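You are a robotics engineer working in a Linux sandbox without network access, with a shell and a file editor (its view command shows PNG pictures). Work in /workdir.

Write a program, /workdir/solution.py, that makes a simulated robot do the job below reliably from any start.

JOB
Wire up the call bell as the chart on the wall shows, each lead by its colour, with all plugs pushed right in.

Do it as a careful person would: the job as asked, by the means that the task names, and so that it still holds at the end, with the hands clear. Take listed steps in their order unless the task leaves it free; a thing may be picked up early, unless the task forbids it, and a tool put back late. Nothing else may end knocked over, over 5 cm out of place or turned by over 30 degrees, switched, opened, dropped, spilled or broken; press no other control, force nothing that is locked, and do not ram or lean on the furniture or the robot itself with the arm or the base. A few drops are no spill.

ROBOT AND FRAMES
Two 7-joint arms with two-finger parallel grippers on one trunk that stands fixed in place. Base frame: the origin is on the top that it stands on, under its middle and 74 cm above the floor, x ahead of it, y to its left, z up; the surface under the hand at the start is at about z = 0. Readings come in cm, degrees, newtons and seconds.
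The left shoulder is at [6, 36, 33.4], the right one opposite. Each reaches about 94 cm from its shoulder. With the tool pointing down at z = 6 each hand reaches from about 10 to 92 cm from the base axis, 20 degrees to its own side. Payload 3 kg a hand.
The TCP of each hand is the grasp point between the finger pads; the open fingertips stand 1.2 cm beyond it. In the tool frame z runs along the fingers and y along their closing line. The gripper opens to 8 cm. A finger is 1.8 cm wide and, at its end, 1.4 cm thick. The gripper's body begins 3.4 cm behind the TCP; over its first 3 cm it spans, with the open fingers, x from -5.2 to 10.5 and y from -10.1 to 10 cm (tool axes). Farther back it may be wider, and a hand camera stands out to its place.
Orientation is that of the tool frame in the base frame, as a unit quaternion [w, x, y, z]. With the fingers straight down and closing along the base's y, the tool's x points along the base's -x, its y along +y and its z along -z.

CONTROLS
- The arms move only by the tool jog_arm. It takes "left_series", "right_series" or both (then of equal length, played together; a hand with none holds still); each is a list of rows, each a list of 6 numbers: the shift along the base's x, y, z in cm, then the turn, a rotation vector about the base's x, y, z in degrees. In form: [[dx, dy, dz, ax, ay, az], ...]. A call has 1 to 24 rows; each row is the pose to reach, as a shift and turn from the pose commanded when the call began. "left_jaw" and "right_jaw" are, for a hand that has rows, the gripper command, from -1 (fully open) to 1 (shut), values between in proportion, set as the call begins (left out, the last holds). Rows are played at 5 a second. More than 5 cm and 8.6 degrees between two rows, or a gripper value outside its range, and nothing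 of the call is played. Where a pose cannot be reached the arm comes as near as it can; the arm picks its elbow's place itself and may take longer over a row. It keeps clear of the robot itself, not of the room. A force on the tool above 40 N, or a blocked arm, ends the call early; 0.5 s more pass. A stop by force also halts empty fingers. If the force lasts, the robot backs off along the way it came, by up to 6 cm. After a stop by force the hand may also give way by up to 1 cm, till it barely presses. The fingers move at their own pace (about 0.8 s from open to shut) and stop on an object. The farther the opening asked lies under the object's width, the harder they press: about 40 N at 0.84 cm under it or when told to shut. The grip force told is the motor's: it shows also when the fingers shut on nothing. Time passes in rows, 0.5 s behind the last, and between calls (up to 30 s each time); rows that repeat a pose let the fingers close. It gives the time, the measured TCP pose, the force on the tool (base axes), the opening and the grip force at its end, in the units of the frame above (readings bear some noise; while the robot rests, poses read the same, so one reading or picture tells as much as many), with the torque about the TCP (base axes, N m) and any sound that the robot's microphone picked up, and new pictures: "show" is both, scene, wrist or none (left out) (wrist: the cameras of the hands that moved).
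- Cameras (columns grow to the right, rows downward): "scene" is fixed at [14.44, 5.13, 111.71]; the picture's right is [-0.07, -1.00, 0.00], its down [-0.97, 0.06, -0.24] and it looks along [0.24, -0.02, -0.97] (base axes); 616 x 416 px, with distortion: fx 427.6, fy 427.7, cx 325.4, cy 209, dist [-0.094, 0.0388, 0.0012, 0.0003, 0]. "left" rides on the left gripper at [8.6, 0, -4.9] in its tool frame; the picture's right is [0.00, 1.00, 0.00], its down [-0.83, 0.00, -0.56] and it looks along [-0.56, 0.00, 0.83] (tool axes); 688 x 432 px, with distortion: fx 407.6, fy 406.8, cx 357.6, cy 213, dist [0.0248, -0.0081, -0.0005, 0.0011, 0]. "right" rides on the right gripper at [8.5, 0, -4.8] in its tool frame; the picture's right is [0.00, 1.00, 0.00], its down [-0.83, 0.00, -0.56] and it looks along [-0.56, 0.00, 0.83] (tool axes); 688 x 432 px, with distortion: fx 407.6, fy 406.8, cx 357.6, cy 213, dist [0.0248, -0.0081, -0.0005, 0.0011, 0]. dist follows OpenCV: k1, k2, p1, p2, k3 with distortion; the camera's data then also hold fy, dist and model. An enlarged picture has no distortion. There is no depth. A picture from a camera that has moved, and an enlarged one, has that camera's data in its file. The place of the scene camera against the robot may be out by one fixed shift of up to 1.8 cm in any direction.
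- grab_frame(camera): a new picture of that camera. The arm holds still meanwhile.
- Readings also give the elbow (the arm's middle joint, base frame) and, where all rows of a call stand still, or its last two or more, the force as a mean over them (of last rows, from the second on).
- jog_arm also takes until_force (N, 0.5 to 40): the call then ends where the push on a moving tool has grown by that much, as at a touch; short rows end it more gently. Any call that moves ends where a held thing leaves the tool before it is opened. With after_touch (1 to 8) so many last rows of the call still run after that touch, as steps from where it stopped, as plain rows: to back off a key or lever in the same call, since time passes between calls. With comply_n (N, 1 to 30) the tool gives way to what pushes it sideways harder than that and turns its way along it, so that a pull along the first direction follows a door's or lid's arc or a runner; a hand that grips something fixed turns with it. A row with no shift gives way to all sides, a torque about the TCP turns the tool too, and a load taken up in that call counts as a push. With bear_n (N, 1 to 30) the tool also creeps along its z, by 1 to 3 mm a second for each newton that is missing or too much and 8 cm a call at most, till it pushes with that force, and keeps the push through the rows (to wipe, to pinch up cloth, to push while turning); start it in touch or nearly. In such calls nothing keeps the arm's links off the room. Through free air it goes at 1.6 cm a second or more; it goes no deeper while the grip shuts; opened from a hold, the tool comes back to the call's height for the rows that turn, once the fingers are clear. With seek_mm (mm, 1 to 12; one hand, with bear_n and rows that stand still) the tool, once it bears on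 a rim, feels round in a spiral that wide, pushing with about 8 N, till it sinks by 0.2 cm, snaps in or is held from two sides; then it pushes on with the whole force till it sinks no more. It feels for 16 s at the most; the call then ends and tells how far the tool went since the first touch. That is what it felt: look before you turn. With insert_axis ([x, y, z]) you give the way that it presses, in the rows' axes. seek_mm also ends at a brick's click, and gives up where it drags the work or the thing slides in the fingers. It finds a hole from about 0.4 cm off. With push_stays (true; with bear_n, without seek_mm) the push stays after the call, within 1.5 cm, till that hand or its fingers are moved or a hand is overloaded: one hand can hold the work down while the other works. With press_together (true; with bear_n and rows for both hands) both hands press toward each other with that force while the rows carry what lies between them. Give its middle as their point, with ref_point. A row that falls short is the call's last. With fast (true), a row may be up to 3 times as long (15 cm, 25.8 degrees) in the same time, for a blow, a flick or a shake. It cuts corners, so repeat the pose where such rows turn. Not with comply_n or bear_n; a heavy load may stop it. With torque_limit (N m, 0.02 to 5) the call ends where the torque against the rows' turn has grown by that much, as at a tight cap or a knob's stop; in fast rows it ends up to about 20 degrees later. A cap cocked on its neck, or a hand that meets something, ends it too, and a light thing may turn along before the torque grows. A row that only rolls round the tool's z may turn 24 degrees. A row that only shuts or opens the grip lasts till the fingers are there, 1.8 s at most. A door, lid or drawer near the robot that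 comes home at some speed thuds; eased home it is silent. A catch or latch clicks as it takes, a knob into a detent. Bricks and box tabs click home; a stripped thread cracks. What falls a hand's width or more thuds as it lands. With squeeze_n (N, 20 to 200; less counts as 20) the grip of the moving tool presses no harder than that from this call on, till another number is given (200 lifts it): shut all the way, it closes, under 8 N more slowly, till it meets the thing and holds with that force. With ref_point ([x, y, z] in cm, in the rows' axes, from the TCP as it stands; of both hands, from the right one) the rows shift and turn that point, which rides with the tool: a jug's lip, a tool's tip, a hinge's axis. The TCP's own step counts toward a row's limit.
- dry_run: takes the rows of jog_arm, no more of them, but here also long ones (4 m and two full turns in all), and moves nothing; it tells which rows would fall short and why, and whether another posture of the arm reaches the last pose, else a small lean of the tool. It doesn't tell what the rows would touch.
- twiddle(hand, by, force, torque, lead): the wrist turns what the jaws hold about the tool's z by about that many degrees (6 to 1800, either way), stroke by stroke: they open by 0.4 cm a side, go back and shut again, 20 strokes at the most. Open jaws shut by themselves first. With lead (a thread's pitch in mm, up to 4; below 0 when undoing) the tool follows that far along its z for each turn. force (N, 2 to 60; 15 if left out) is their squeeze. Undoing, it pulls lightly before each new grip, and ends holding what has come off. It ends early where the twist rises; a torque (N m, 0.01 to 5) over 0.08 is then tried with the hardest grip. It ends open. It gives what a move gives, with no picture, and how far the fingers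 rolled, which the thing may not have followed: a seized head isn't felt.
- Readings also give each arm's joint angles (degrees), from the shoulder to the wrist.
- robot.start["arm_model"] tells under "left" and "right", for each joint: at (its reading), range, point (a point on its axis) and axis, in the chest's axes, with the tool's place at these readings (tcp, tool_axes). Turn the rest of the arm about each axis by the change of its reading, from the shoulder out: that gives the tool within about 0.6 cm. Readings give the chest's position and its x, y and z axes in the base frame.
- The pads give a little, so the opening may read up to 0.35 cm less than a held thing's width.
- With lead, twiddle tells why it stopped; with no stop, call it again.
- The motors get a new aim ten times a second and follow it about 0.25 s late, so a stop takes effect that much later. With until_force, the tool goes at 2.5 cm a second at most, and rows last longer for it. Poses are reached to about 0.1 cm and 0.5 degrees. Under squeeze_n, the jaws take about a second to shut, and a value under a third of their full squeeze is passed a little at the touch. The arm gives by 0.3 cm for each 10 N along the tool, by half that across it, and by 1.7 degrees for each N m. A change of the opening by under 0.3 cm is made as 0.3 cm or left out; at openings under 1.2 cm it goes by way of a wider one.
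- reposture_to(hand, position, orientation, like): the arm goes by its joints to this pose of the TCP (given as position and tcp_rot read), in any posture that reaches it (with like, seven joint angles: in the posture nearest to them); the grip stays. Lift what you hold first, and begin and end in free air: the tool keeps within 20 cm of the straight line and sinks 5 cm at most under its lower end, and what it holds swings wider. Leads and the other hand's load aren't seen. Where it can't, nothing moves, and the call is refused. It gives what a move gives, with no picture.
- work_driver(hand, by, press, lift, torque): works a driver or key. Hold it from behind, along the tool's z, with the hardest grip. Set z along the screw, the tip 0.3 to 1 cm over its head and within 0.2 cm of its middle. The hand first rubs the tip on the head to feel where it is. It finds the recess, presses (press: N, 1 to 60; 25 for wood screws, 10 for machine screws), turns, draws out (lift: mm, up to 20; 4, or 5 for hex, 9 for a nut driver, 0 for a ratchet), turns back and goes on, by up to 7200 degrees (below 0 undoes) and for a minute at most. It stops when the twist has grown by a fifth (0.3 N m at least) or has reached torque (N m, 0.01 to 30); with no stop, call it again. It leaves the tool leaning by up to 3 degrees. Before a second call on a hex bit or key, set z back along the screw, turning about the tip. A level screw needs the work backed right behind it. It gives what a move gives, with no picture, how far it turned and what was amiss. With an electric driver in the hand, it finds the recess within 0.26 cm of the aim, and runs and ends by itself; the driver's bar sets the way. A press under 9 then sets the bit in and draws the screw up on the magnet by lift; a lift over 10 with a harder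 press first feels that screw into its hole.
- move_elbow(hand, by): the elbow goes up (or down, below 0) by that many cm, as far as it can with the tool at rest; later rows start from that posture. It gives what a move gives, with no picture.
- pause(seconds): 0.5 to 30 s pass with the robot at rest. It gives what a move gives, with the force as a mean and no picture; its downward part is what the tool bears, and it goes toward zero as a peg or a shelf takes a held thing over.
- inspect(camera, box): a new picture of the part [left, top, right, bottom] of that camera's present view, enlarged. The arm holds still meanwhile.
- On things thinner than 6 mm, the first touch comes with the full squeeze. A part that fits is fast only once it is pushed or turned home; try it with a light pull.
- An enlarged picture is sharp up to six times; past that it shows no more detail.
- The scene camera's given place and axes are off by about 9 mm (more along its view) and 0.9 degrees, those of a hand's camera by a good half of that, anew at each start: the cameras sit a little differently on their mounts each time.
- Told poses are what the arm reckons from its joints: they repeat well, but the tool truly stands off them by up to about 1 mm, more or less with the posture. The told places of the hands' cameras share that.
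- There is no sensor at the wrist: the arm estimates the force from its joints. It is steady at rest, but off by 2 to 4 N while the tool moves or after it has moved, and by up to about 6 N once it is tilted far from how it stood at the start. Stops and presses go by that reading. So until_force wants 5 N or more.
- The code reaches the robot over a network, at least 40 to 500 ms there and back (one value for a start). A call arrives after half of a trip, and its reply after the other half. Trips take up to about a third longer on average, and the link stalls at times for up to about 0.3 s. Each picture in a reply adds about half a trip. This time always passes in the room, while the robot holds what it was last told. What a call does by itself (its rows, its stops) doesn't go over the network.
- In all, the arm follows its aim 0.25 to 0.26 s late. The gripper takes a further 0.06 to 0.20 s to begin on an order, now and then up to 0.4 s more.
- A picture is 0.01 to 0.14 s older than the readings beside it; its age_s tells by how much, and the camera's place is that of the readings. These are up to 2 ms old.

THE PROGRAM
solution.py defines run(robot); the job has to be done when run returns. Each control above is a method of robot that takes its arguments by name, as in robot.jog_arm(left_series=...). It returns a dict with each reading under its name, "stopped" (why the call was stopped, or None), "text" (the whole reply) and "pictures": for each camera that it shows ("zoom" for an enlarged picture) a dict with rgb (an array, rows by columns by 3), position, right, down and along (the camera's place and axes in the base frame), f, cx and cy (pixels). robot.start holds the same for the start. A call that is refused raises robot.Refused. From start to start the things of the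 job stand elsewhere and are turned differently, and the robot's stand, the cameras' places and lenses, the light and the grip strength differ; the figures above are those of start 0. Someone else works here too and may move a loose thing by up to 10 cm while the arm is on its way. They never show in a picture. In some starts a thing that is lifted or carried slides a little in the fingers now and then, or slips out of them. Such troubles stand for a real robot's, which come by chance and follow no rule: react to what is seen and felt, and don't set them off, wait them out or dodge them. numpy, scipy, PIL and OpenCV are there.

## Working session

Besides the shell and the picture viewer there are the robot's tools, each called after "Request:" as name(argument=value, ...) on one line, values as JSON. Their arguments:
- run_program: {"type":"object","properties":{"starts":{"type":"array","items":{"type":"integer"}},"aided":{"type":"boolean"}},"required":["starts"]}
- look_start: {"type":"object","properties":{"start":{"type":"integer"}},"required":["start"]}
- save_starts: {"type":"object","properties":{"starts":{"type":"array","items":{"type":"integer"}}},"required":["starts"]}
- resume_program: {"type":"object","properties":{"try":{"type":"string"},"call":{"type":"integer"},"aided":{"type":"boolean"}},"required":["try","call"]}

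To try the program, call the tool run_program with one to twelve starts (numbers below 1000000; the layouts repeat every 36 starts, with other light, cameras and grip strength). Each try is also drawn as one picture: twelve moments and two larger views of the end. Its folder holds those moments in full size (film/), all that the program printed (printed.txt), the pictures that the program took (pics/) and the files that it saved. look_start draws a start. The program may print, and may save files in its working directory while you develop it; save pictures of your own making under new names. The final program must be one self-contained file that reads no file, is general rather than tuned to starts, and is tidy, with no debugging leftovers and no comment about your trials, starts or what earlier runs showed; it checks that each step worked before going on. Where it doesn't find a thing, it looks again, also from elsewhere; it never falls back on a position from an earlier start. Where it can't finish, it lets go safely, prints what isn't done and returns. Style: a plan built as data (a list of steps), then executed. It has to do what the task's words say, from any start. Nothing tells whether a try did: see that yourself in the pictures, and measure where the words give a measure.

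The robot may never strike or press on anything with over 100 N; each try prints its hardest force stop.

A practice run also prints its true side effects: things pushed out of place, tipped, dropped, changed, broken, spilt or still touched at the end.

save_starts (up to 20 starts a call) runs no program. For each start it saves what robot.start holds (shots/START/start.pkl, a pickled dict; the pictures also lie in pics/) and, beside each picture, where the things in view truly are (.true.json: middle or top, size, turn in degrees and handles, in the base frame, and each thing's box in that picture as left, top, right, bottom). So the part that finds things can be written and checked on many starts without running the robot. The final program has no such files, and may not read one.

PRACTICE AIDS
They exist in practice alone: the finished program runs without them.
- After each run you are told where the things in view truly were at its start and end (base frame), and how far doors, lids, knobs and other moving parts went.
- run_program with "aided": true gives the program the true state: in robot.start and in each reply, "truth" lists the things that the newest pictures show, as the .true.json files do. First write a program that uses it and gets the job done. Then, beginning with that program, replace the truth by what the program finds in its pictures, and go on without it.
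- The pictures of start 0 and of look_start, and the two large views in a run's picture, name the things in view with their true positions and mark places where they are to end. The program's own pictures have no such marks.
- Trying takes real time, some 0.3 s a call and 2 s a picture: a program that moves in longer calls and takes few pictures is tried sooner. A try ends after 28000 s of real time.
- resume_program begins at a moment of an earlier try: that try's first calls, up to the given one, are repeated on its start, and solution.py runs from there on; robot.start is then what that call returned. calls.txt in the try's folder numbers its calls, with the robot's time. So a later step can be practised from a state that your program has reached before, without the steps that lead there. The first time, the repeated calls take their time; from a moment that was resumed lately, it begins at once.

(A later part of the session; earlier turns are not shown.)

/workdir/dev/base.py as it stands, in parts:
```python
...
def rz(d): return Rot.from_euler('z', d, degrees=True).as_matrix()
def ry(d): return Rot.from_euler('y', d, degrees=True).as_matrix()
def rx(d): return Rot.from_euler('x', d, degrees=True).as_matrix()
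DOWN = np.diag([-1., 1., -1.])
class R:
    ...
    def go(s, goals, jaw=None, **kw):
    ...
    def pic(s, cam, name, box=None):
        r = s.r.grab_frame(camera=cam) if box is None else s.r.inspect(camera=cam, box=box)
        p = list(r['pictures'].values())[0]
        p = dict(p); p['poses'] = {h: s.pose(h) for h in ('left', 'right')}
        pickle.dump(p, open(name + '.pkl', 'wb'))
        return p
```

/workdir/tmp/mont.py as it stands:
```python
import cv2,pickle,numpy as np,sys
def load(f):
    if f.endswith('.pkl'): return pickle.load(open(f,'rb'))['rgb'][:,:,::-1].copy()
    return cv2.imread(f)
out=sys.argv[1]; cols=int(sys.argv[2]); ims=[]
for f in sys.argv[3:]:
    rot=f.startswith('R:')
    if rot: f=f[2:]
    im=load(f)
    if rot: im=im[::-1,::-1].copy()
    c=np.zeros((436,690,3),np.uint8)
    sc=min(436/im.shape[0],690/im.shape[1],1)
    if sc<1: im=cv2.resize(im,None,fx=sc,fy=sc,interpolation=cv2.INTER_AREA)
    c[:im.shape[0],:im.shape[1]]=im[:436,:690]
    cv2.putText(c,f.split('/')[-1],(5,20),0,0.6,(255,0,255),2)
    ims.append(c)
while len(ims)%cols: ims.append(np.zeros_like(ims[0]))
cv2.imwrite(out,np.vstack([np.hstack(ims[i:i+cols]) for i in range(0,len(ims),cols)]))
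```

View /workdir/tmp/m.png

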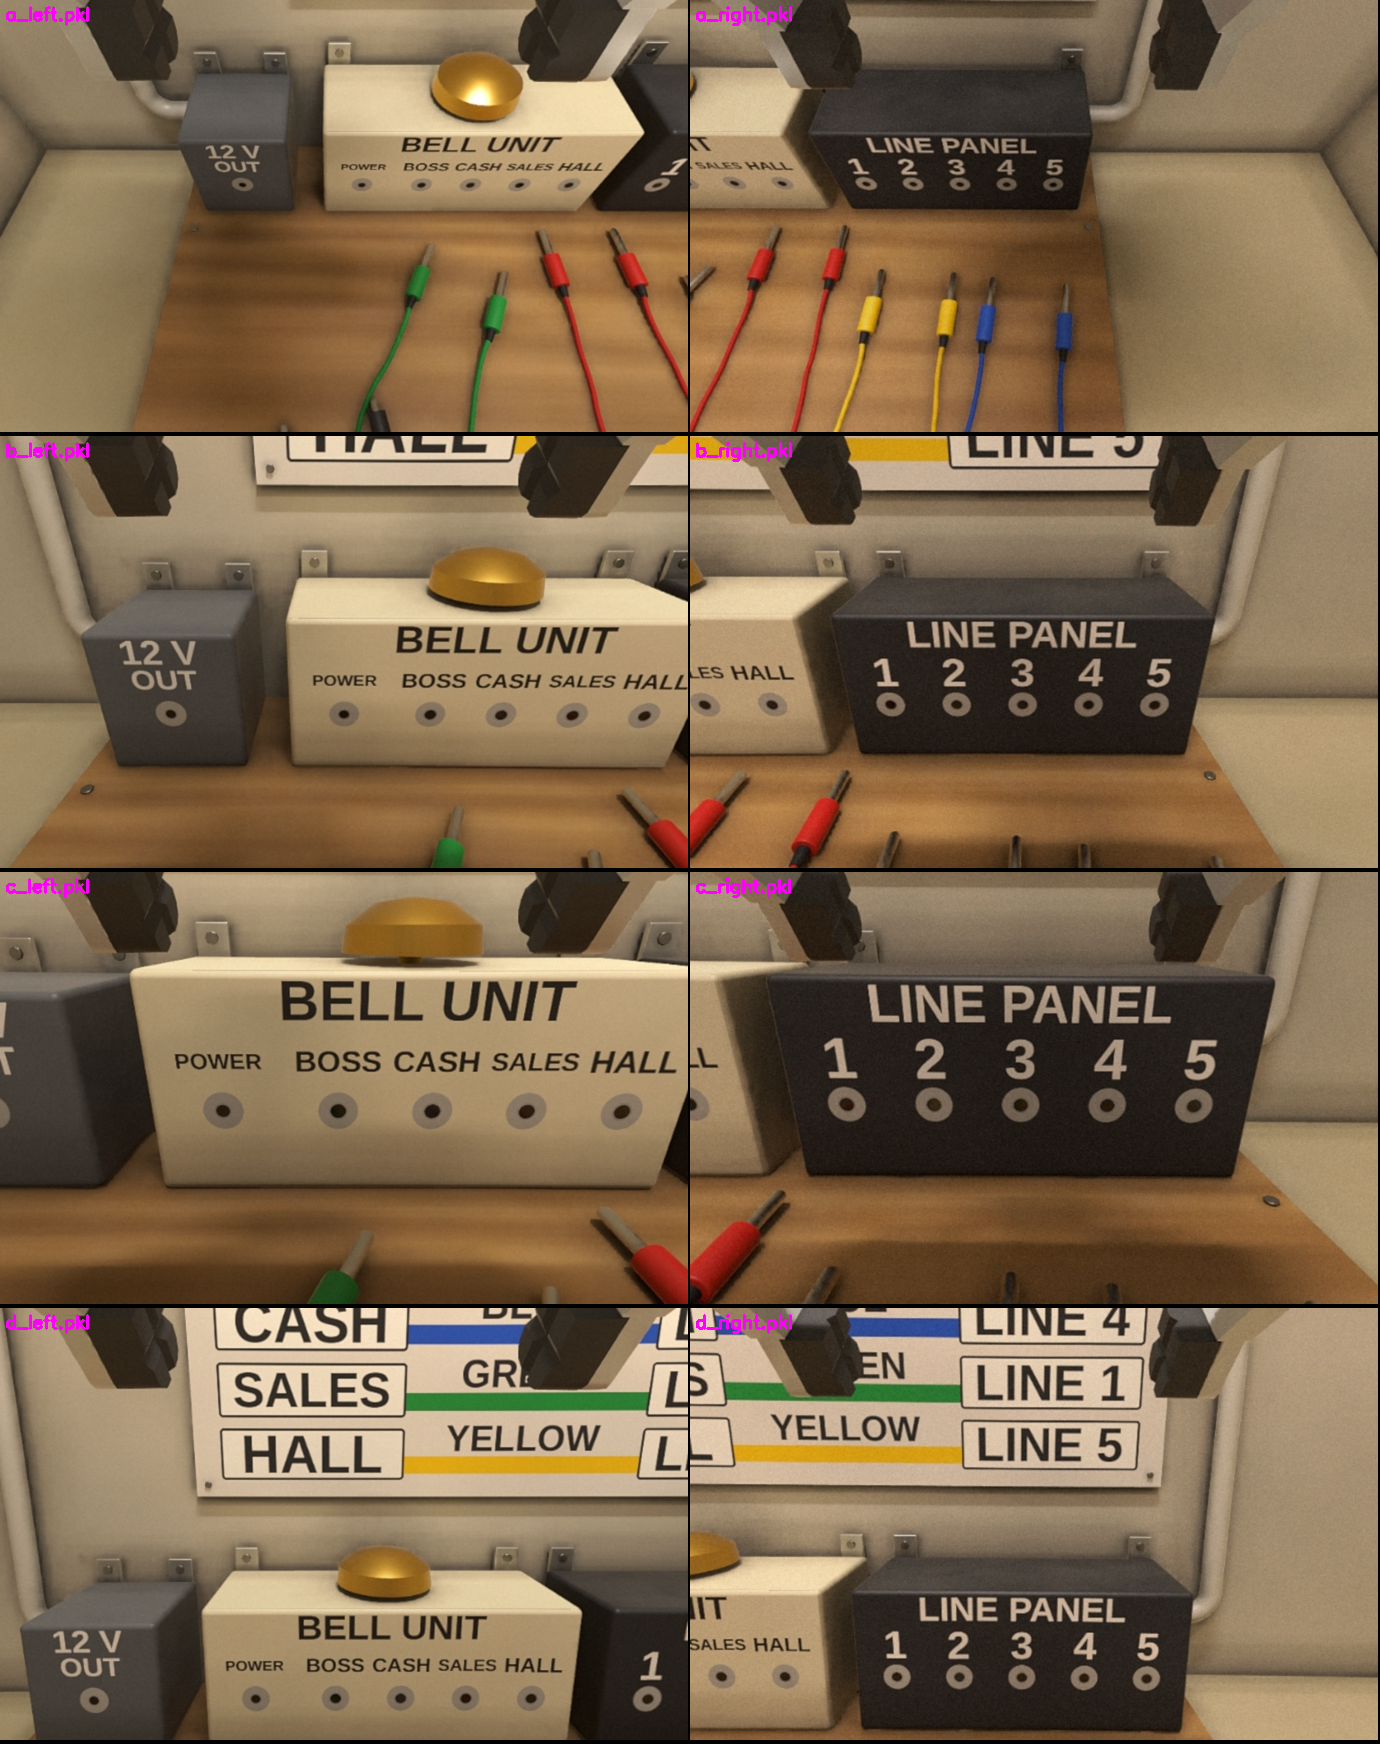

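```bash
cd /workdir; cat > dev/cam.py <<'E'
import numpy as np, cv2, pickle
class Cam:
    def __init__(s,p):
        s.rgb=p['rgb']; s.pos=np.array(p['position'],float)
        M=np.array([p['right'],p['down'],p['along']],float)
        u,_,v=np.linalg.svd(M); s.R=u@v
        s.K=np.array([[p['f'],0,p['cx']],[0,p.get('fy',p['f']),p['cy']],[0,0,1.]])
        s.dist=np.array(p.get('dist',np.zeros(5)),float)
    def ray(s,uv):
        n=cv2.undistortPoints(np.array(uv,float).reshape(-1,1,2),s.K,s.dist).reshape(-1,2)
        d=np.c_[n,np.ones(len(n))]@s.R
        return d/np.linalg.norm(d,axis=1,keepdims=True)
    def proj(s,P):
        Q=(np.array(P,float).reshape(-1,3)-s.pos)@s.R.T
        return cv2.projectPoints(Q,np.zeros(3),np.zeros(3),s.K,s.dist)[0].reshape(-1,2)
def load(f): return Cam(pickle.load(open(f,'rb')))
def tri(obs):
    A=np.zeros((3,3));b=np.zeros(3)
    for c,uv in obs:
        d=c.ray(uv)[0];M=np.eye(3)-np.outer(d,d);A+=M;b+=M@c.pos
    P=np.linalg.solve(A,b)
    return P,[np.round(c.proj(P)[0]-uv,1) for c,uv in obs]
E
cat > tmp/t1.py <<'E'
import sys; sys.path.insert(0,'dev')
from cam import *
d='runs/004_start0/'
C={n:load(d+n+'.pkl') for n in ['a_left','b_left','c_left','d_left','a_right','b_right','c_right','d_right']}
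def o(n,x,y):
    x-=690*(n.endswith('right')); y-=436*'abcd'.index(n[0])
    return C[n],np.array([687-x,431-y],float)
pts={
'12V':[('a_left',242,184),('b_left',171,714),('d_left',94,1700)],
'POWER':[('a_left',362,185),('b_left',344,714),('c_left',223,1111),('d_left',256,1699)],
'BOSS':[('a_left',421,185),('b_left',430,715),('c_left',338,1111),('d_left',335,1699)],
'CASH':[('a_left',470,185),('b_left',501,715),('c_left',432,1111),('d_left',400,1699)],
'SALES':[('a_left',519,185),('b_left',572,716),('c_left',526,1111),('d_left',465,1699)],
'HALL':[('a_left',569,185),('b_left',644,716),('c_left',622,1112),('d_left',531,1699)],
'L1':[('a_right',866,184),('b_right',890,705),('c_right',847,1104),('d_right',897,1677)],
'L2':[('a_right',913,184),('b_right',956,705),('c_right',934,1105),('d_right',959,1677)],
'L3':[('a_right',960,184),('b_right',1022,705),('c_right',1020,1105),('d_right',1022,1678)],
'L4':[('a_right',1006,184),('b_right',1088,705),('c_right',1107,1106),('d_right',1084,1678)],
'L5':[('a_right',1053,184),('b_right',1154,705),('c_right',1194,1106),('d_right',1147,1679)],
'bell TL':[('a_left',324,134),('b_left',287,620),('c_left',132,972),('d_left',203,1612)],
'bell BL':[('a_left',325,210),('b_left',293,765),('c_left',165,1186)],
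'bell TLback':[('a_left',326,66),('b_left',297,578),('d_left',232,1572)],
'panel TR':[('a_right',1092,134),('b_right',1214,617),('c_right',1274,979),('d_right',1193,1594)],
'panel BR':[('a_right',1079,208),('b_right',1187,753),('c_right',1234,1176),('d_right',1181,1730)],
'dome top':[('b_left',488,549),('c_left',413,898),('d_left',384,1546)],
'dome L':[('b_left',428,590),('c_left',342,950),('d_left',337,1588)],
'dome R':[('b_left',545,594),('c_left',483,950),('d_left',431,1588)],
'12V TL':[('a_left',179,137),('b_left',83,636),('d_left',22,1626)],
}
for k,v in pts.items():
    P,e=tri([o(*x) for x in v]); print(k,np.round(P,2),np.abs(e).max())
E
python3 tmp/t1.py; d=runs/004_start0; python3 tmp/mont.py tmp/m.png 2 R:$d/c_zoom.pkl $d/e_scene.pkl $d/e_zoom.pkl $d/film/$(ls $d/film | sed -n 6p); ls $d/film
```

```text
12V [50.61 30.38  4.7 ] 1.6
POWER [50.26 19.09  4.93] 2.2
BOSS [50.32 13.54  4.86] 2.0
CASH [50.32  8.96  4.86] 2.3
SALES [50.31  4.4   4.85] 2.1
HALL [50.35 -0.25  4.82] 2.0
L1 [50.15 -7.75  5.62] 4.3
L2 [ 50.23 -11.92   5.54] 4.6
L3 [ 50.37 -16.14   5.42] 4.1
L4 [ 50.54 -20.41   5.29] 4.5
L5 [ 50.72 -24.78   5.16] 4.7
bell TL [50.41 22.5  11.36] 2.5
bell BL [50.49 22.58  0.55] 2.4
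bell TLback [59.23 22.49 11.39] 1.7
panel TR [ 51.1  -27.59  11.2 ] 6.3
panel BR [ 51.08 -27.72   0.89] 4.7
dome top [54.8   9.81 14.64] 0.7
dome L [53.34 13.52 12.12] 4.3
dome R [52.39  6.76 12.25] 1.9
12V TL [51.2  34.91 10.06] 3.4
00_0s.png
01_0s.png
02_7s.png
03_7s.png
04_7s.png
05_12s.png
06_12s.png
07_13s.png
08_13s.png
09_13s.png
10_14s.png
11_14s.png
```

View /workdir/runs/004_start0/film.png

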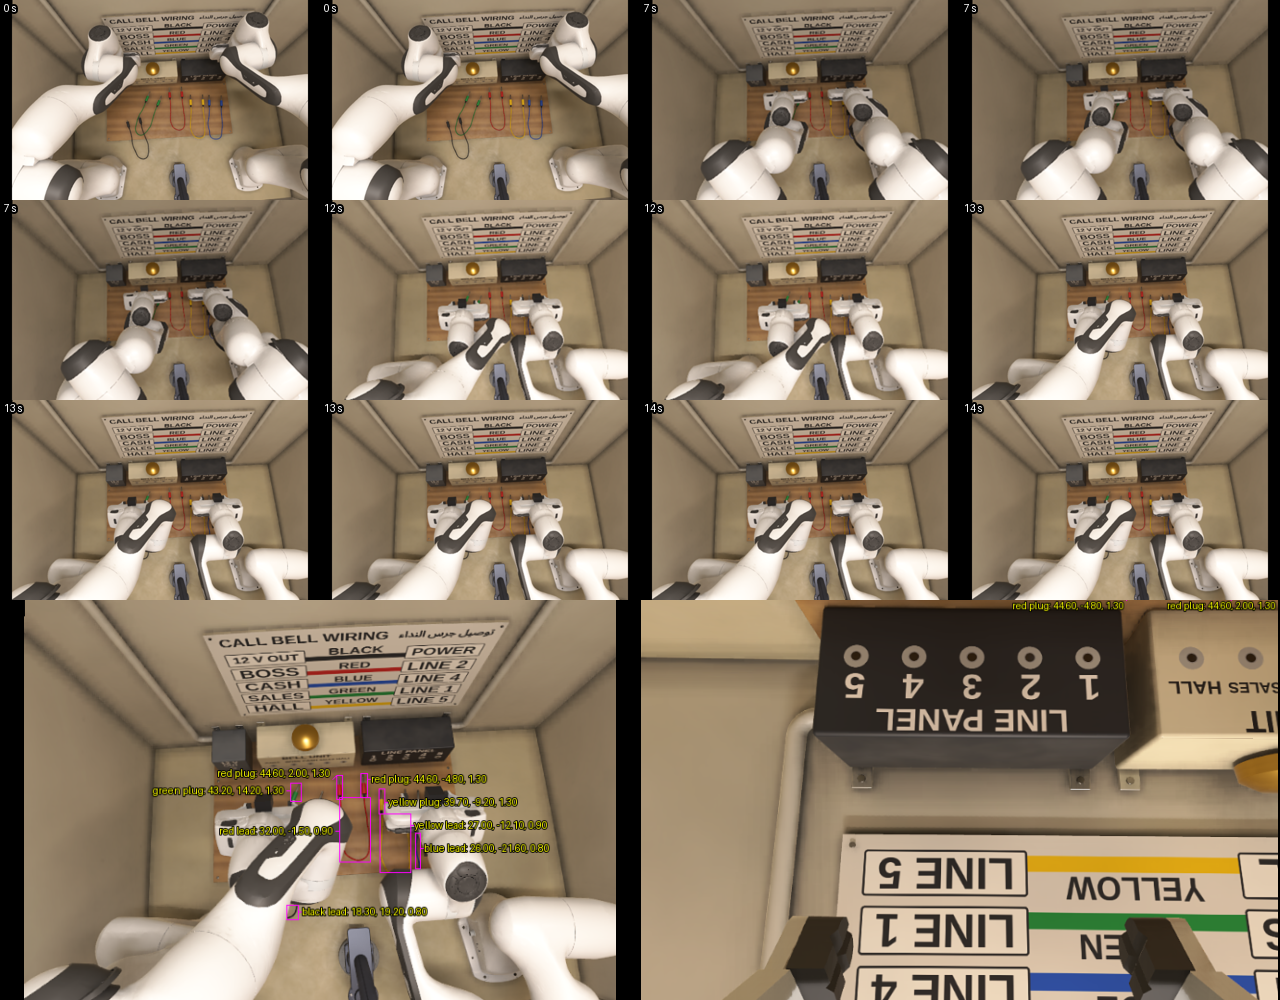

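```bash
cd /workdir; cat > dev/kin.py <<'E'
import numpy as np, pickle
from scipy.spatial.transform import Rotation as Rot
from scipy.optimize import least_squares
class Arm:
    def __init__(s,start,h):
        m=start['arm_model'][h]; s.at=np.array(m['at']); s.rng=np.array(m['range']); s.pt=np.array(m['point'],float)+np.array(start['chest position'])
        s.ax=np.array(m['axis'],float); s.ax/=np.linalg.norm(s.ax,axis=1)[:,None]
        s.tcp=np.array(m['tcp'])+np.array(start['chest position']); s.T=np.array(m['tool_axes']).T
    def fk(s,q,full=False):
        Rs=Rot.from_rotvec(s.ax*np.radians(np.array(q)-s.at)[:,None]).as_matrix()
        R=np.eye(3);t=np.zeros(3);pts=[];axs=[]
        for i in range(7):
            pts.append(R@s.pt[i]+t);axs.append(R@s.ax[i])
            t=t+R@(s.pt[i]-Rs[i]@s.pt[i]);R=R@Rs[i]
        if full: return R@s.tcp+t,R@s.T,np.array(pts),np.array(axs)
        return R@s.tcp+t,R@s.T
    def ik(s,p,R,q0,margin=3):
        def f(q):
            a,B=s.fk(q); return np.r_[a-p,Rot.from_matrix(B@R.T).as_rotvec()*30,0.0005*(q-q0)]
        r=least_squares(f,np.clip(q0,s.rng[:,0]+margin+.1,s.rng[:,1]-margin-.1),bounds=(s.rng[:,0]+margin,s.rng[:,1]-margin),max_nfev=60)
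        return r.x,np.linalg.norm(r.fun[:6])
E
cat > tmp/t2.py <<'E'
import sys; sys.path.insert(0,'dev')
from kin import *; from base import *
st=pickle.load(open('shots/0/start.pkl','rb'))
L=Arm(st,'left'); Rr=Arm(st,'right')
print(L.fk([-66.1, -20.1, 117.6, 164.1, 37.3, -17.5, 18.4]))
for tilt in (0,10,20):
  print('tilt',tilt)
  for x in (26,30,36,42,47):
    row=[]
    for y in (-25,-10,0,10,20,26,32):
        q,e=L.ik(np.array([x,y,2.]),ry(-tilt)@DOWN,L.at)
        row.append(f"{e:4.1f}/{q[2]:4.0f}/{q[3]:3.0f}/{q[4]:4.0f}/{q[5]:3.0f}")
    print(x,' | '.join(row))
E
python3 tmp/t2.py
cat > dev/e2.py <<'E'
def run(robot):
    a = R(robot)
    a.go({'left': ([38, 20, 20], DOWN), 'right': ([38, -20, 25], DOWN)})
    a.go({'right': ([38, -14, 22], rz(90) @ DOWN)})
    a.go({'right': ([38, -8, 24], rz(90) @ ry(-50) @ DOWN)})
    a.pic('right', 'side1')
    a.go({'left': ([38, 20, 14], DOWN)})
    a.pic('right', 'side2')
    a.go({'left': ([38, 20, 14], rz(-60) @ DOWN)})
    a.pic('right', 'side3')
    a.go({'left': ([38, 20, 14], rz(-90) @ DOWN)})
    a.pic('right', 'side4')
    a.go({'left': ([38, 12, 14], rz(-90) @ DOWN)}, jaw=0.65)
    a.pic('right', 'side5')
    print(a.last['text'])
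E
cat dev/base.py dev/e2.py > solution.py
```

```text
(array([42.01677142, 13.98624281, 14.00020973]), array([[-8.22494934e-01, -9.59082227e-04,  5.68771673e-01],
       [-9.86087984e-04,  9.99999500e-01,  2.60203679e-04],
       [-5.68771616e-01, -3.46865442e-04, -8.22495469e-01]]))
tilt 0
26  0.0/   4/104/  -5/ 33 |  0.0/   5/134/  -9/ 17 |  0.0/  -1/151/   3/  7 |  0.0/   1/165/  15/ -2 |  0.0/ -34/171/ -58/-12 |  0.0/  29/167/-109/ 10 |  0.0/  29/168/-116/ 10
30  0.0/   4/100/  -5/ 34 |  0.0/   8/131/ -12/ 19 |  0.0/   3/147/  -8/ 10 |  0.0/  -1/161/   9/  1 |  0.0/  -7/171/ -17/ -6 |  0.0/ -31/171/ -55/-11 |  0.0/  16/164/-104/  5
36  0.0/   9/ 93/ -10/ 38 |  0.0/   2/125/  -4/ 22 |  0.0/   1/141/  -2/ 13 |  0.0/  -1/154/   2/  6 |  0.0/   0/163/   5/ -0 |  0.0/   1/167/   4/ -3 |  0.0/  -0/169/  -1/ -5
42  0.0/   8/ 85/ -10/ 42 |  0.0/   3/117/  -4/ 26 |  0.0/   2/133/  -3/ 17 |  0.0/   1/145/  -1/ 11 |  0.0/   0/154/  -0/  5 |  0.0/   0/158/  -1/  3 |  0.0/   0/160/  -3/  2
47  0.0/   3/ 76/  -4/ 47 |  0.0/   3/110/  -4/ 29 |  0.0/   2/126/  -3/ 21 |  0.0/   1/138/  -2/ 15 |  0.0/   1/146/  -2/ 10 |  0.0/   1/149/  -2/  8 |  0.0/   1/151/  -3/  7
tilt 10
26  0.0/  -1/106/ -18/ 30 |  0.0/   7/133/ -45/ 18 |  0.0/ -23/153/   5/  0 |  0.0/ -27/168/  -3/-11 |  1.1/ -62/171/ -58/-30 |  3.7/ -65/171/ -67/-30 |  0.0/  51/171/-137/ 22
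30  0.0/  -4/103/ -13/ 30 |  0.0/   5/131/ -41/ 17 |  0.0/ -21/150/  -5/  1 |  0.0/ -30/163/ -20/-10 |  0.0/ -51/171/ -42/-25 |  0.0/  52/165/-122/ 24 |  2.9/ -58/171/ -60/-30
36  0.0/  -3/ 97/ -13/ 32 |  0.0/ -12/128/  -8/ 14 |  0.0/ -15/144/ -18/  4 |  0.0/ -19/157/  -2/ -6 |  0.0/ -20/167/  -6/-15 |  0.0/   1/170/  13/-20 |  0.0/ -35/171/ -31/-25
42  0.0/   5/ 89/ -21/ 36 |  0.0/  -8/121/ -11/ 17 |  0.0/ -15/137/  -2/  7 |  0.0/ -15/149/   9/ -2 |  0.0/  -7/158/  13/-10 |  0.0/  -8/162/   0/-13 |  0.0/  -3/164/   1/-15
47  0.0/  -3/ 82/ -10/ 38 |  0.0/  -3/114/ -16/ 20 |  0.0/ -12/130/  -4/ 10 |  0.0/ -13/142/   2/  2 |  0.0/  -9/151/   6/ -5 |  0.0/  -6/154/   4/ -7 |  0.0/  -3/156/  -1/ -9
tilt 20
26  0.0/  -8/106/ -29/ 29 |  0.0/ -27/136/ -31/ 10 |  0.0/ -41/155/  -7/ -5 |  0.0/ -46/169/  -9/-19 |  1.5/  64/171/-131/ 65 |  2.8/  59/171/-138/ 45 |  2.5/  53/171/-150/ 32
30  0.0/ -10/104/ -26/ 28 |  0.0/ -21/133/ -41/ 11 |  0.0/ -37/152/   3/ -5 |  0.0/ -46/165/ -15/-19 |  2.1/ -58/171/ -36/-30 |  4.9/ -62/171/ -46/-30 |  6.8/ -60/171/ -51/-30
36  0.0/   2/ 98/ -39/ 32 |  0.0/ -31/131/   2/  7 |  0.0/ -36/145/ -24/ -4 |  0.0/ -39/159/ -11/-17 |  0.1/ -28/169/   0/-30 |  1.8/ -23/171/  -0/-30 |  3.2/ -27/171/ -14/-30
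42  0.0/  -3/ 92/ -31/ 31 |  0.0/  -7/121/ -48/ 16 |  0.0/ -29/137/ -39/ -1 |  0.0/ -27/152/   5/-14 |  0.0/  -3/160/  24/-26 |  0.0/  -9/164/   7/-30 |  0.8/  -8/166/  -0/-30
47  0.0/  -4/ 85/ -27/ 32 |  0.0/  -5/115/ -45/ 17 |  0.0/ -16/129/ -54/  5 |  0.0/ -31/145/ -19/-11 |  0.0/  -9/153/  17/-20 |  0.0/  -6/157/   9/-24 |  0.0/  -3/159/   3/-26
```

Request:
run_program(starts=[0])

```text
start 0: the program ran to its end; ended at 16 s after 12 calls; force stops 0; side effects: none; picture: runs/005_start0/film.png
truly, at the start (base frame, cm): black lead middle [18.3, 19.2, 0.8]; black plug middle [28.7, 25.2, 1.3], turned -76.0 degrees; black plug middle [30.4, 18.7, 1.4], turned -78.0 degrees; green lead middle [30.3, 16.3, 0.9]; green plug middle [43.2, 14.2, 1.3], turned -115.0 degrees; green plug middle [40.4, 8.0, 1.3], turned -115.0 degrees; red lead middle [32.0, -1.5, 0.9]; red plug middle [44.6, 2.0, 1.3], turned -90.0 degrees; red plug middle [44.6, -4.8, 1.3], turned -90.0 degrees; yellow lead middle [27.0, -12.1, 0.9]; yellow plug middle [39.7, -9.2, 1.3], turned -93.0 degrees; yellow plug middle [39.4, -16.0, 1.3], turned -93.0 degrees; blue lead middle [26.0, -21.6, 0.8]; blue plug middle [38.9, -19.5, 1.3], turned -96.0 degrees; blue plug middle [38.3, -26.2, 1.3], turned -96.0 degrees
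truly, at the end (base frame, cm): black lead middle [18.3, 19.2, 0.8]; black plug middle [28.7, 25.2, 1.3], turned -76.0 degrees; black plug middle [30.4, 18.7, 1.4], turned -78.0 degrees; green lead middle [30.3, 16.3, 0.9]; green plug middle [43.2, 14.2, 1.3], turned -115.0 degrees; green plug middle [40.4, 8.0, 1.3], turned -115.0 degrees; red lead middle [32.0, -1.5, 0.9]; red plug middle [44.6, 2.0, 1.3], turned -90.0 degrees; red plug middle [44.6, -4.8, 1.3], turned -90.0 degrees; yellow lead middle [27.0, -12.1, 0.9]; yellow plug middle [39.7, -9.2, 1.3], turned -93.0 degrees; blue lead middle [26.0, -21.6, 0.8]
left at [37.98 20.06 20.01] err [-0.02  0.06  0.01] 0.26 [15.5, -20.7, 12.3, 162.3, 6.8, 38.0, 21.7] [1.1, -0.9, -1.5] 1.5
right at [ 37.98 -20.04  24.95] err [-0.02 -0.04 -0.05] 0.23 [15.0, -27.8, 12.3, 159.3, 7.5, 48.1, 20.9] [2.3, 0.2, -0.3] 1.5
right at [ 38.04 -13.93  22.06] err [0.04 0.07 0.06] 0.3 [32.5, -17.3, 2.2, 155.7, 0.7, 41.8, -56.0] [1.3, -1.8, 1.4] 4.6
right at [38.   -8.06 23.99] err [ 0.   -0.06 -0.01] 0.28 [63.2, -19.8, -30.3, 158.6, 76.8, 31.8, -123.7] [3.4, -1.2, -1.7] 6.8
left at [37.98 19.96 13.93] err [-0.02 -0.04 -0.07] 0.11 [14.3, -9.2, 13.6, 163.8, 5.1, 25.3, 23.1] [-0.3, -0.3, -0.6] 8.4
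left at [37.97 19.95 14.03] err [-0.03 -0.05  0.03] 0.44 [21.4, -9.2, 5.8, 163.8, 2.3, 25.4, -35.4] [0.5, 1.6, -1.2] 11.1
left at [38.01 20.03 14.03] err [0.01 0.03 0.03] 0.41 [24.7, -9.3, 2.1, 164.1, 0.8, 24.9, -63.7] [0.0, 0.5, -0.5] 13.1
left at [38.01 11.93 13.96] err [ 0.01 -0.07 -0.04] 0.36 [29.1, -2.7, 8.0, 156.1, 1.1, 26.8, -53.8] [-1.1, -1.0, -0.3] 14.9
time: 14.9
left_position: [38.01, 11.93, 13.96]
left_tcp_rot: [-0.002, 0.706, 0.708, -0.002]
left_force: [-1.1, -1.0, -0.3]
left_moment: [0.14, -0.1, -0.05]
left_opening: 1.44
left_grip_force: 0.0
left_joint angles: [29.1, -2.7, 8.0, 156.1, 1.1, 26.8, -53.8]
left_elbow: [11.29, 31.7, 65.4]
right_position: [37.99, -8.04, 23.98]
right_tcp_rot: [0.299, -0.639, 0.643, 0.299]
right_force: [3.6, -1.3, -1.7]
right_moment: [0.41, -0.02, 0.12]
right_opening: 8.01
right_grip_force: 0.0
right_joint angles: [63.1, -19.7, -30.2, 158.6, 76.5, 31.8, -123.5]
right_elbow: [7.91, -41.41, 65.59]
left joints allow a turn about the tool's z of: [150.0, -170.0]
chest position: [0.01, 0.0, 33.4]
chest axes: [[1.0, 0.0, 0.0], [0.0, 1.0, 0.0], [0.0, 0.0, 1.0]]
```

```bash
cd /workdir; d=runs/005_start0; python3 tmp/mont.py tmp/m.png 2 R:$d/side1.pkl R:$d/side2.pkl R:$d/side3.pkl R:$d/side5.pkl
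```

```text
(no output)
```

View /workdir/tmp/m.png

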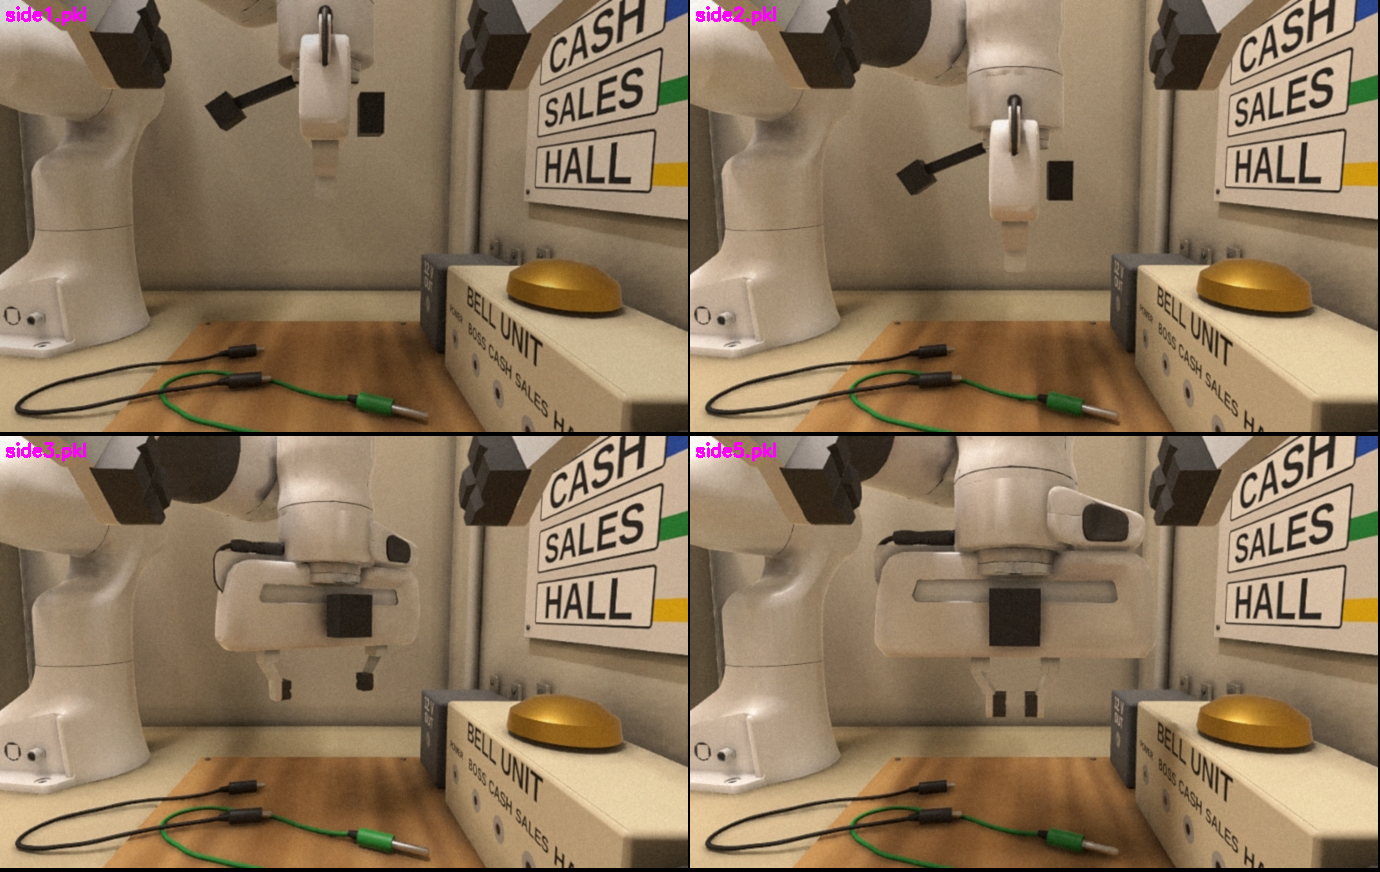

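```bash
cd /workdir; cat > dev/e3.py <<'E'
def look_pose(target, dist, yaw, tilt, roll=0):
    Q = rz(yaw) @ ry(-tilt) @ rx(roll) @ DOWN
    ax = Q @ np.array([-0.5616, 0, 0.8274])
    cam = np.array(target, float) - dist * ax
    return cam - Q @ np.array([8.6, 0, -4.9]), Q
def run(robot):
    a = R(robot)
    a.go({'left': ([38, 22, 28], DOWN), 'right': ([38, -22, 28], DOWN)})
    a.go({'right': ([38, -42, 32], DOWN)})
    k = 0
    for h, s in (('left', 1), ('right', -1)):
        for (y, d, yaw, tilt) in [(18, 34, 0, 0), (10, 30, -35, 10), (20, 28, 35, 10), (8, 24, 0, 25), (-14, 24, 0, 25), (-16, 30, -35, 10), (-8, 30, 35, 10), (-4, 36, 0, 0)]:
            p, Q = look_pose([50.5, s * y, 5], d, s * yaw, tilt)
            a.go({h: (p, Q)})
            a.pic(h, f'v{k:02d}_{h}'); k += 1
            if d == 24:
                a.pic(h, f'z{k:02d}_{h}', [272, 160, 444, 268])
        a.go({h: ([38, s * 42, 32], DOWN)})
    # side view of the left hand, and of plugs
    a.go({'left': ([38, 20, 14], DOWN)})
    a.go({'right': ([38, -14, 22], rz(90) @ DOWN)})
    a.go({'right': ([37, -4, 24], rz(90) @ ry(-50) @ DOWN)})
    a.pic('right', 'side1'); a.pic('right', 'side1z', [280, 130, 520, 280])
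    a.go({'right': ([37, -4, 17], rz(90) @ ry(-50) @ DOWN)})
    a.pic('right', 'side2'); a.pic('right', 'side2z', [280, 40, 520, 190])
    a.go({'right': ([38, -14, 22], rz(90) @ DOWN)})
    a.go({'right': ([38, -42, 32], DOWN)})
    for n, t in (('red', [43, 2, 1.3]), ('black', [30, 20, 1.3])):
        a.go({'left': look_pose(t, 20, -90, -20)})
        a.pic('left', n); a.pic('left', n + 'z', [240, 140, 480, 290])
E
cat dev/base.py dev/e3.py > solution.py
```

```text
(no output)
```

Request:
run_program(starts=[0])

```text
start 0: the program ran to its end; ended at 68 s after 56 calls; force stops 1, the hardest at 48 N; side effects: none; picture: runs/006_start0/film.png
truly, at the start (base frame, cm): black lead middle [18.3, 19.2, 0.8]; black plug middle [28.7, 25.2, 1.3], turned -76.0 degrees; black plug middle [30.4, 18.7, 1.4], turned -78.0 degrees; green lead middle [30.3, 16.3, 0.9]; green plug middle [43.2, 14.2, 1.3], turned -115.0 degrees; green plug middle [40.4, 8.0, 1.3], turned -115.0 degrees; red lead middle [32.0, -1.5, 0.9]; red plug middle [44.6, 2.0, 1.3], turned -90.0 degrees; red plug middle [44.6, -4.8, 1.3], turned -90.0 degrees; yellow lead middle [27.0, -12.1, 0.9]; yellow plug middle [39.7, -9.2, 1.3], turned -93.0 degrees; yellow plug middle [39.4, -16.0, 1.3], turned -93.0 degrees; blue lead middle [26.0, -21.6, 0.8]; blue plug middle [38.9, -19.5, 1.3], turned -96.0 degrees; blue plug middle [38.3, -26.2, 1.3], turned -96.0 degrees
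truly, at the end (base frame, cm): black lead middle [18.3, 19.2, 0.8]; black plug middle [28.7, 25.2, 1.3], turned -76.0 degrees; black plug middle [30.4, 18.7, 1.4], turned -78.0 degrees; green lead middle [30.3, 16.3, 0.9]; green plug middle [43.2, 14.2, 1.3], turned -115.0 degrees; green plug middle [40.4, 8.0, 1.3], turned -115.0 degrees; red lead middle [32.0, -1.5, 0.9]; red plug middle [44.6, 2.0, 1.3], turned -90.0 degrees; red plug middle [44.6, -4.8, 1.3], turned -90.0 degrees; yellow lead middle [27.0, -12.1, 0.9]; yellow plug middle [39.7, -9.2, 1.3], turned -93.0 degrees; yellow plug middle [39.4, -16.0, 1.3], turned -93.0 degrees; blue lead middle [26.0, -21.6, 0.8]; blue plug middle [38.9, -19.5, 1.3], turned -96.0 degrees; blue plug middle [38.3, -26.2, 1.3], turned -96.0 degrees
r [ 0.07 -0.05  0.06] 0.49 [22.3, -20.8, 7.0, 159.9, 7.6, 31.2, -12.3] [1.2, -1.0, 1.1] 30.1
right at [ 42.18 -14.16  21.7 ] err [ 0.03 -0.   -0.05] 0.33 [1.8, -14.6, 32.7, 152.8, -2.8, 35.9, 71.4] [0.6, -0.9, 0.5] 33.1
STOPPED jog_arm stopped in row 5 (left hand): the force on the tool passed its limit at 48 N (the readings are from after the stop) (hand on the other arm); the commanded pose is now the measured one
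right at [41.38 -8.77 16.54] err [ 1.62 -0.77  0.05] 11.43 [-11.3, -3.6, 46.1, 156.2, -35.5, 10.2, 78.2] [2.6, -0.6, -1.7] 35.4
right at [41.45 -8.73 16.79] err [  1.69 -22.73   0.3 ] 9.59 [-12.5, -4.1, 47.4, 155.9, -39.5, 10.7, 81.0] [3.0, -4.5, -2.0] 37.3
right at [41.46 -8.68 16.79] err [  0.45 -18.04  -6.4 ] 43.5 [-12.4, -4.0, 47.3, 155.8, -39.4, 10.8, 80.5] [3.7, -6.9, -2.2] 39.2
right at [41.46 -8.69 16.8 ] err [  0.45 -23.33  -6.39] 30.22 [-12.4, -4.1, 47.3, 155.8, -39.3, 10.8, 80.5] [3.9, -6.4, -2.2] 40.6
right at [41.46 -8.68 16.8 ] err [  2.58 -12.68 -13.09] 22.25 [-12.4, -4.1, 47.3, 155.8, -39.3, 10.8, 80.5] [3.7, -6.5, -2.1] 42.1
right at [ 37.92 -41.78  32.13] err [-0.08  0.22  0.13] 0.8 [2.1, -41.8, -11.5, 157.5, -8.8, 63.6, -3.4] [1.5, 1.3, -0.8] 45.4
STOPPED jog_arm stopped in row 3 (left hand): the arm was blocked (forearm on something outside); the commanded pose is now the measured one
left at [37.5   7.77 26.67] err [ -0.5  -12.23  12.67] 3.72 [-81.1, 26.7, 124.8, 144.1, -27.3, 57.5, 60.6] [0.2, 1.4, -0.2] 47.4
right at [ 37.94 -13.95  22.  ] err [-0.06  0.05  0.  ] 0.0 [40.4, -17.5, -6.2, 156.0, -2.8, 41.5, -53.3] [1.4, -0.6, 0.2] 50.8
right at [37.04 -3.98 23.99] err [ 0.04  0.02 -0.01] 0.27 [83.0, -19.3, -42.2, 155.8, 80.4, 24.4, -123.6] [2.7, -1.7, -0.7] 52.9
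right at [37.02 -4.04 16.97] err [ 0.02 -0.04 -0.03] 0.53 [86.0, -2.8, -47.5, 153.2, 99.9, 36.2, -142.3] [2.2, 0.5, 0.7] 54.9
right at [ 37.99 -14.03  22.07] err [-0.01 -0.03  0.07] 0.36 [46.5, -17.8, -12.6, 155.8, -6.1, 42.0, -51.1] [2.4, 0.7, -0.5] 57.9
right at [ 37.97 -41.97  31.98] err [-0.03  0.03 -0.02] 0.26 [6.6, -42.2, -16.3, 157.4, -12.0, 63.9, -0.3] [1.1, 1.7, -0.2] 61.1
left at [43.04  0.51 13.11] err [ 0.04  0.02 -0.04] 0.18 [-7.4, 34.9, 58.3, 120.4, -46.1, 67.1, -11.2] [0.9, 0.9, 0.0] 64.3
STOPPED jog_arm stopped in row 6 (left hand): the arm was blocked (forearm on something outside); the commanded pose is now the measured one
left at [29.99 18.45 13.14] err [-0.01 -0.04 -0.01] 0.57 [-74.0, 27.3, 109.9, 162.3, -51.4, 56.3, -8.6] [0.6, 0.6, -1.1] 67.5
```

```bash
cd /workdir; head -16 runs/006_start0/printed.txt | cut -c1-220; d=runs/006_start0; ls $d/*.pkl | xargs -n1 basename | tr '\n' ' '; python3 tmp/mont.py tmp/m.png 2 R:$d/z04_left.pkl R:$d/z05_left.pkl R:$d/redz.pkl R:$d/blackz.pkl
```

```text
left at [37.98 22.05 27.94] err [-0.02  0.05 -0.06] 0.23 [14.2, -32.7, 9.6, 158.2, 6.3, 54.1, 18.6] [0.8, -0.8, -1.7] 1.5
right at [ 37.97 -22.02  28.02] err [-0.03 -0.02  0.02] 0.16 [13.6, -32.7, 10.2, 158.1, 6.7, 54.3, 18.4] [2.7, 0.1, -0.7] 1.5
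right at [ 38.   -41.99  31.98] err [ 0.    0.01 -0.02] 0.23 [-1.0, -40.8, -9.2, 157.3, -6.4, 63.3, -5.1] [0.3, 0.8, -0.3] 3.4
left at [39.97 17.91 28.19] err [-0.04 -0.09 -0.04] 0.16 [15.1, -25.6, 12.9, 152.0, 6.8, 53.3, 22.7] [0.1, 0.2, -0.2] 4.6
left at [41.04 16.72 23.26] err [0.03 0.08 0.07] 0.34 [22.9, -21.0, 6.4, 160.3, 6.6, 30.5, -11.4] [-0.1, 0.2, -0.4] 6.8
left at [42.15 14.2  21.72] err [-0.    0.04 -0.03] 0.16 [3.0, -14.4, 31.3, 152.8, -3.2, 36.0, 71.5] [0.0, 1.3, -0.4] 9.8
left at [39.71  7.9  16.5 ] err [-0.05 -0.1   0.01] 0.5 [-12.5, -5.2, 50.0, 155.5, -55.0, 13.5, 89.8] [0.1, 2.3, -1.6] 12.0
left at [ 39.76 -13.91  16.51] err [0.   0.09 0.02] 0.62 [11.0, 29.8, 51.1, 119.6, -66.7, 47.7, 106.4] [-0.5, 0.7, -1.5] 14.8
left at [41.01 -9.44 23.18] err [-0.   -0.08 -0.01] 0.62 [-19.7, 28.0, 75.3, 125.2, -44.1, 44.9, 47.6] [1.1, 0.4, -0.5] 17.7
left at [ 41.04 -14.6   23.16] err [ 0.03  0.04 -0.03] 0.44 [10.7, 28.1, 52.7, 108.0, -37.1, 61.1, 115.9] [0.3, 1.3, -0.6] 20.7
left at [38.79 -4.07 29.9 ] err [-0.09 -0.07  0.01] 0.76 [-49.5, 14.9, 103.1, 127.0, -17.3, 57.4, 62.8] [1.2, 1.0, 0.0] 22.9
STOPPED jog_arm stopped in row 4 (left hand): the arm was blocked (forearm on something outside); the commanded pose is now the measured one
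left at [38.58  5.11 30.27] err [  0.58 -36.89  -1.73] 0.83 [-75.6, 28.4, 122.8, 138.6, -27.7, 60.4, 64.3] [0.3, 1.3, -0.4] 25.7
right at [ 39.9  -17.96  28.21] err [-0.11  0.04 -0.02] 0.26 [14.2, -25.8, 13.8, 152.1, 7.2, 53.4, 22.4] [1.7, -1.5, 1.2] 27.8
right at [ 41.08 -16.69  23.25] err [ 0.07 -0.05  0.06] 0.49 [22.3, -20.8, 7.0, 159.9, 7.6, 31.2, -12.3] [1.2, -1.0, 1.1] 30.1
right at [ 42.18 -14.16  21.7 ] err [ 0.03 -0.   -0.05] 0.33 [1.8, -14.6, 32.7, 152.8, -2.8, 35.9, 71.4] [0.6, -0.9, 0.5] 33.1
black.pkl blackz.pkl red.pkl redz.pkl side1.pkl side1z.pkl side2.pkl side2z.pkl v00_left.pkl v01_left.pkl v02_left.pkl v03_left.pkl v04_left.pkl v05_left.pkl v06_left.pkl v07_left.pkl v08_right.pkl v09_right.pkl v10_right.pkl v11_right.pkl v12_right.pkl v13_right.pkl v14_right.pkl v15_right.pkl z04_left.pkl z05_left.pkl z12_right.pkl z13_right.pkl 
```

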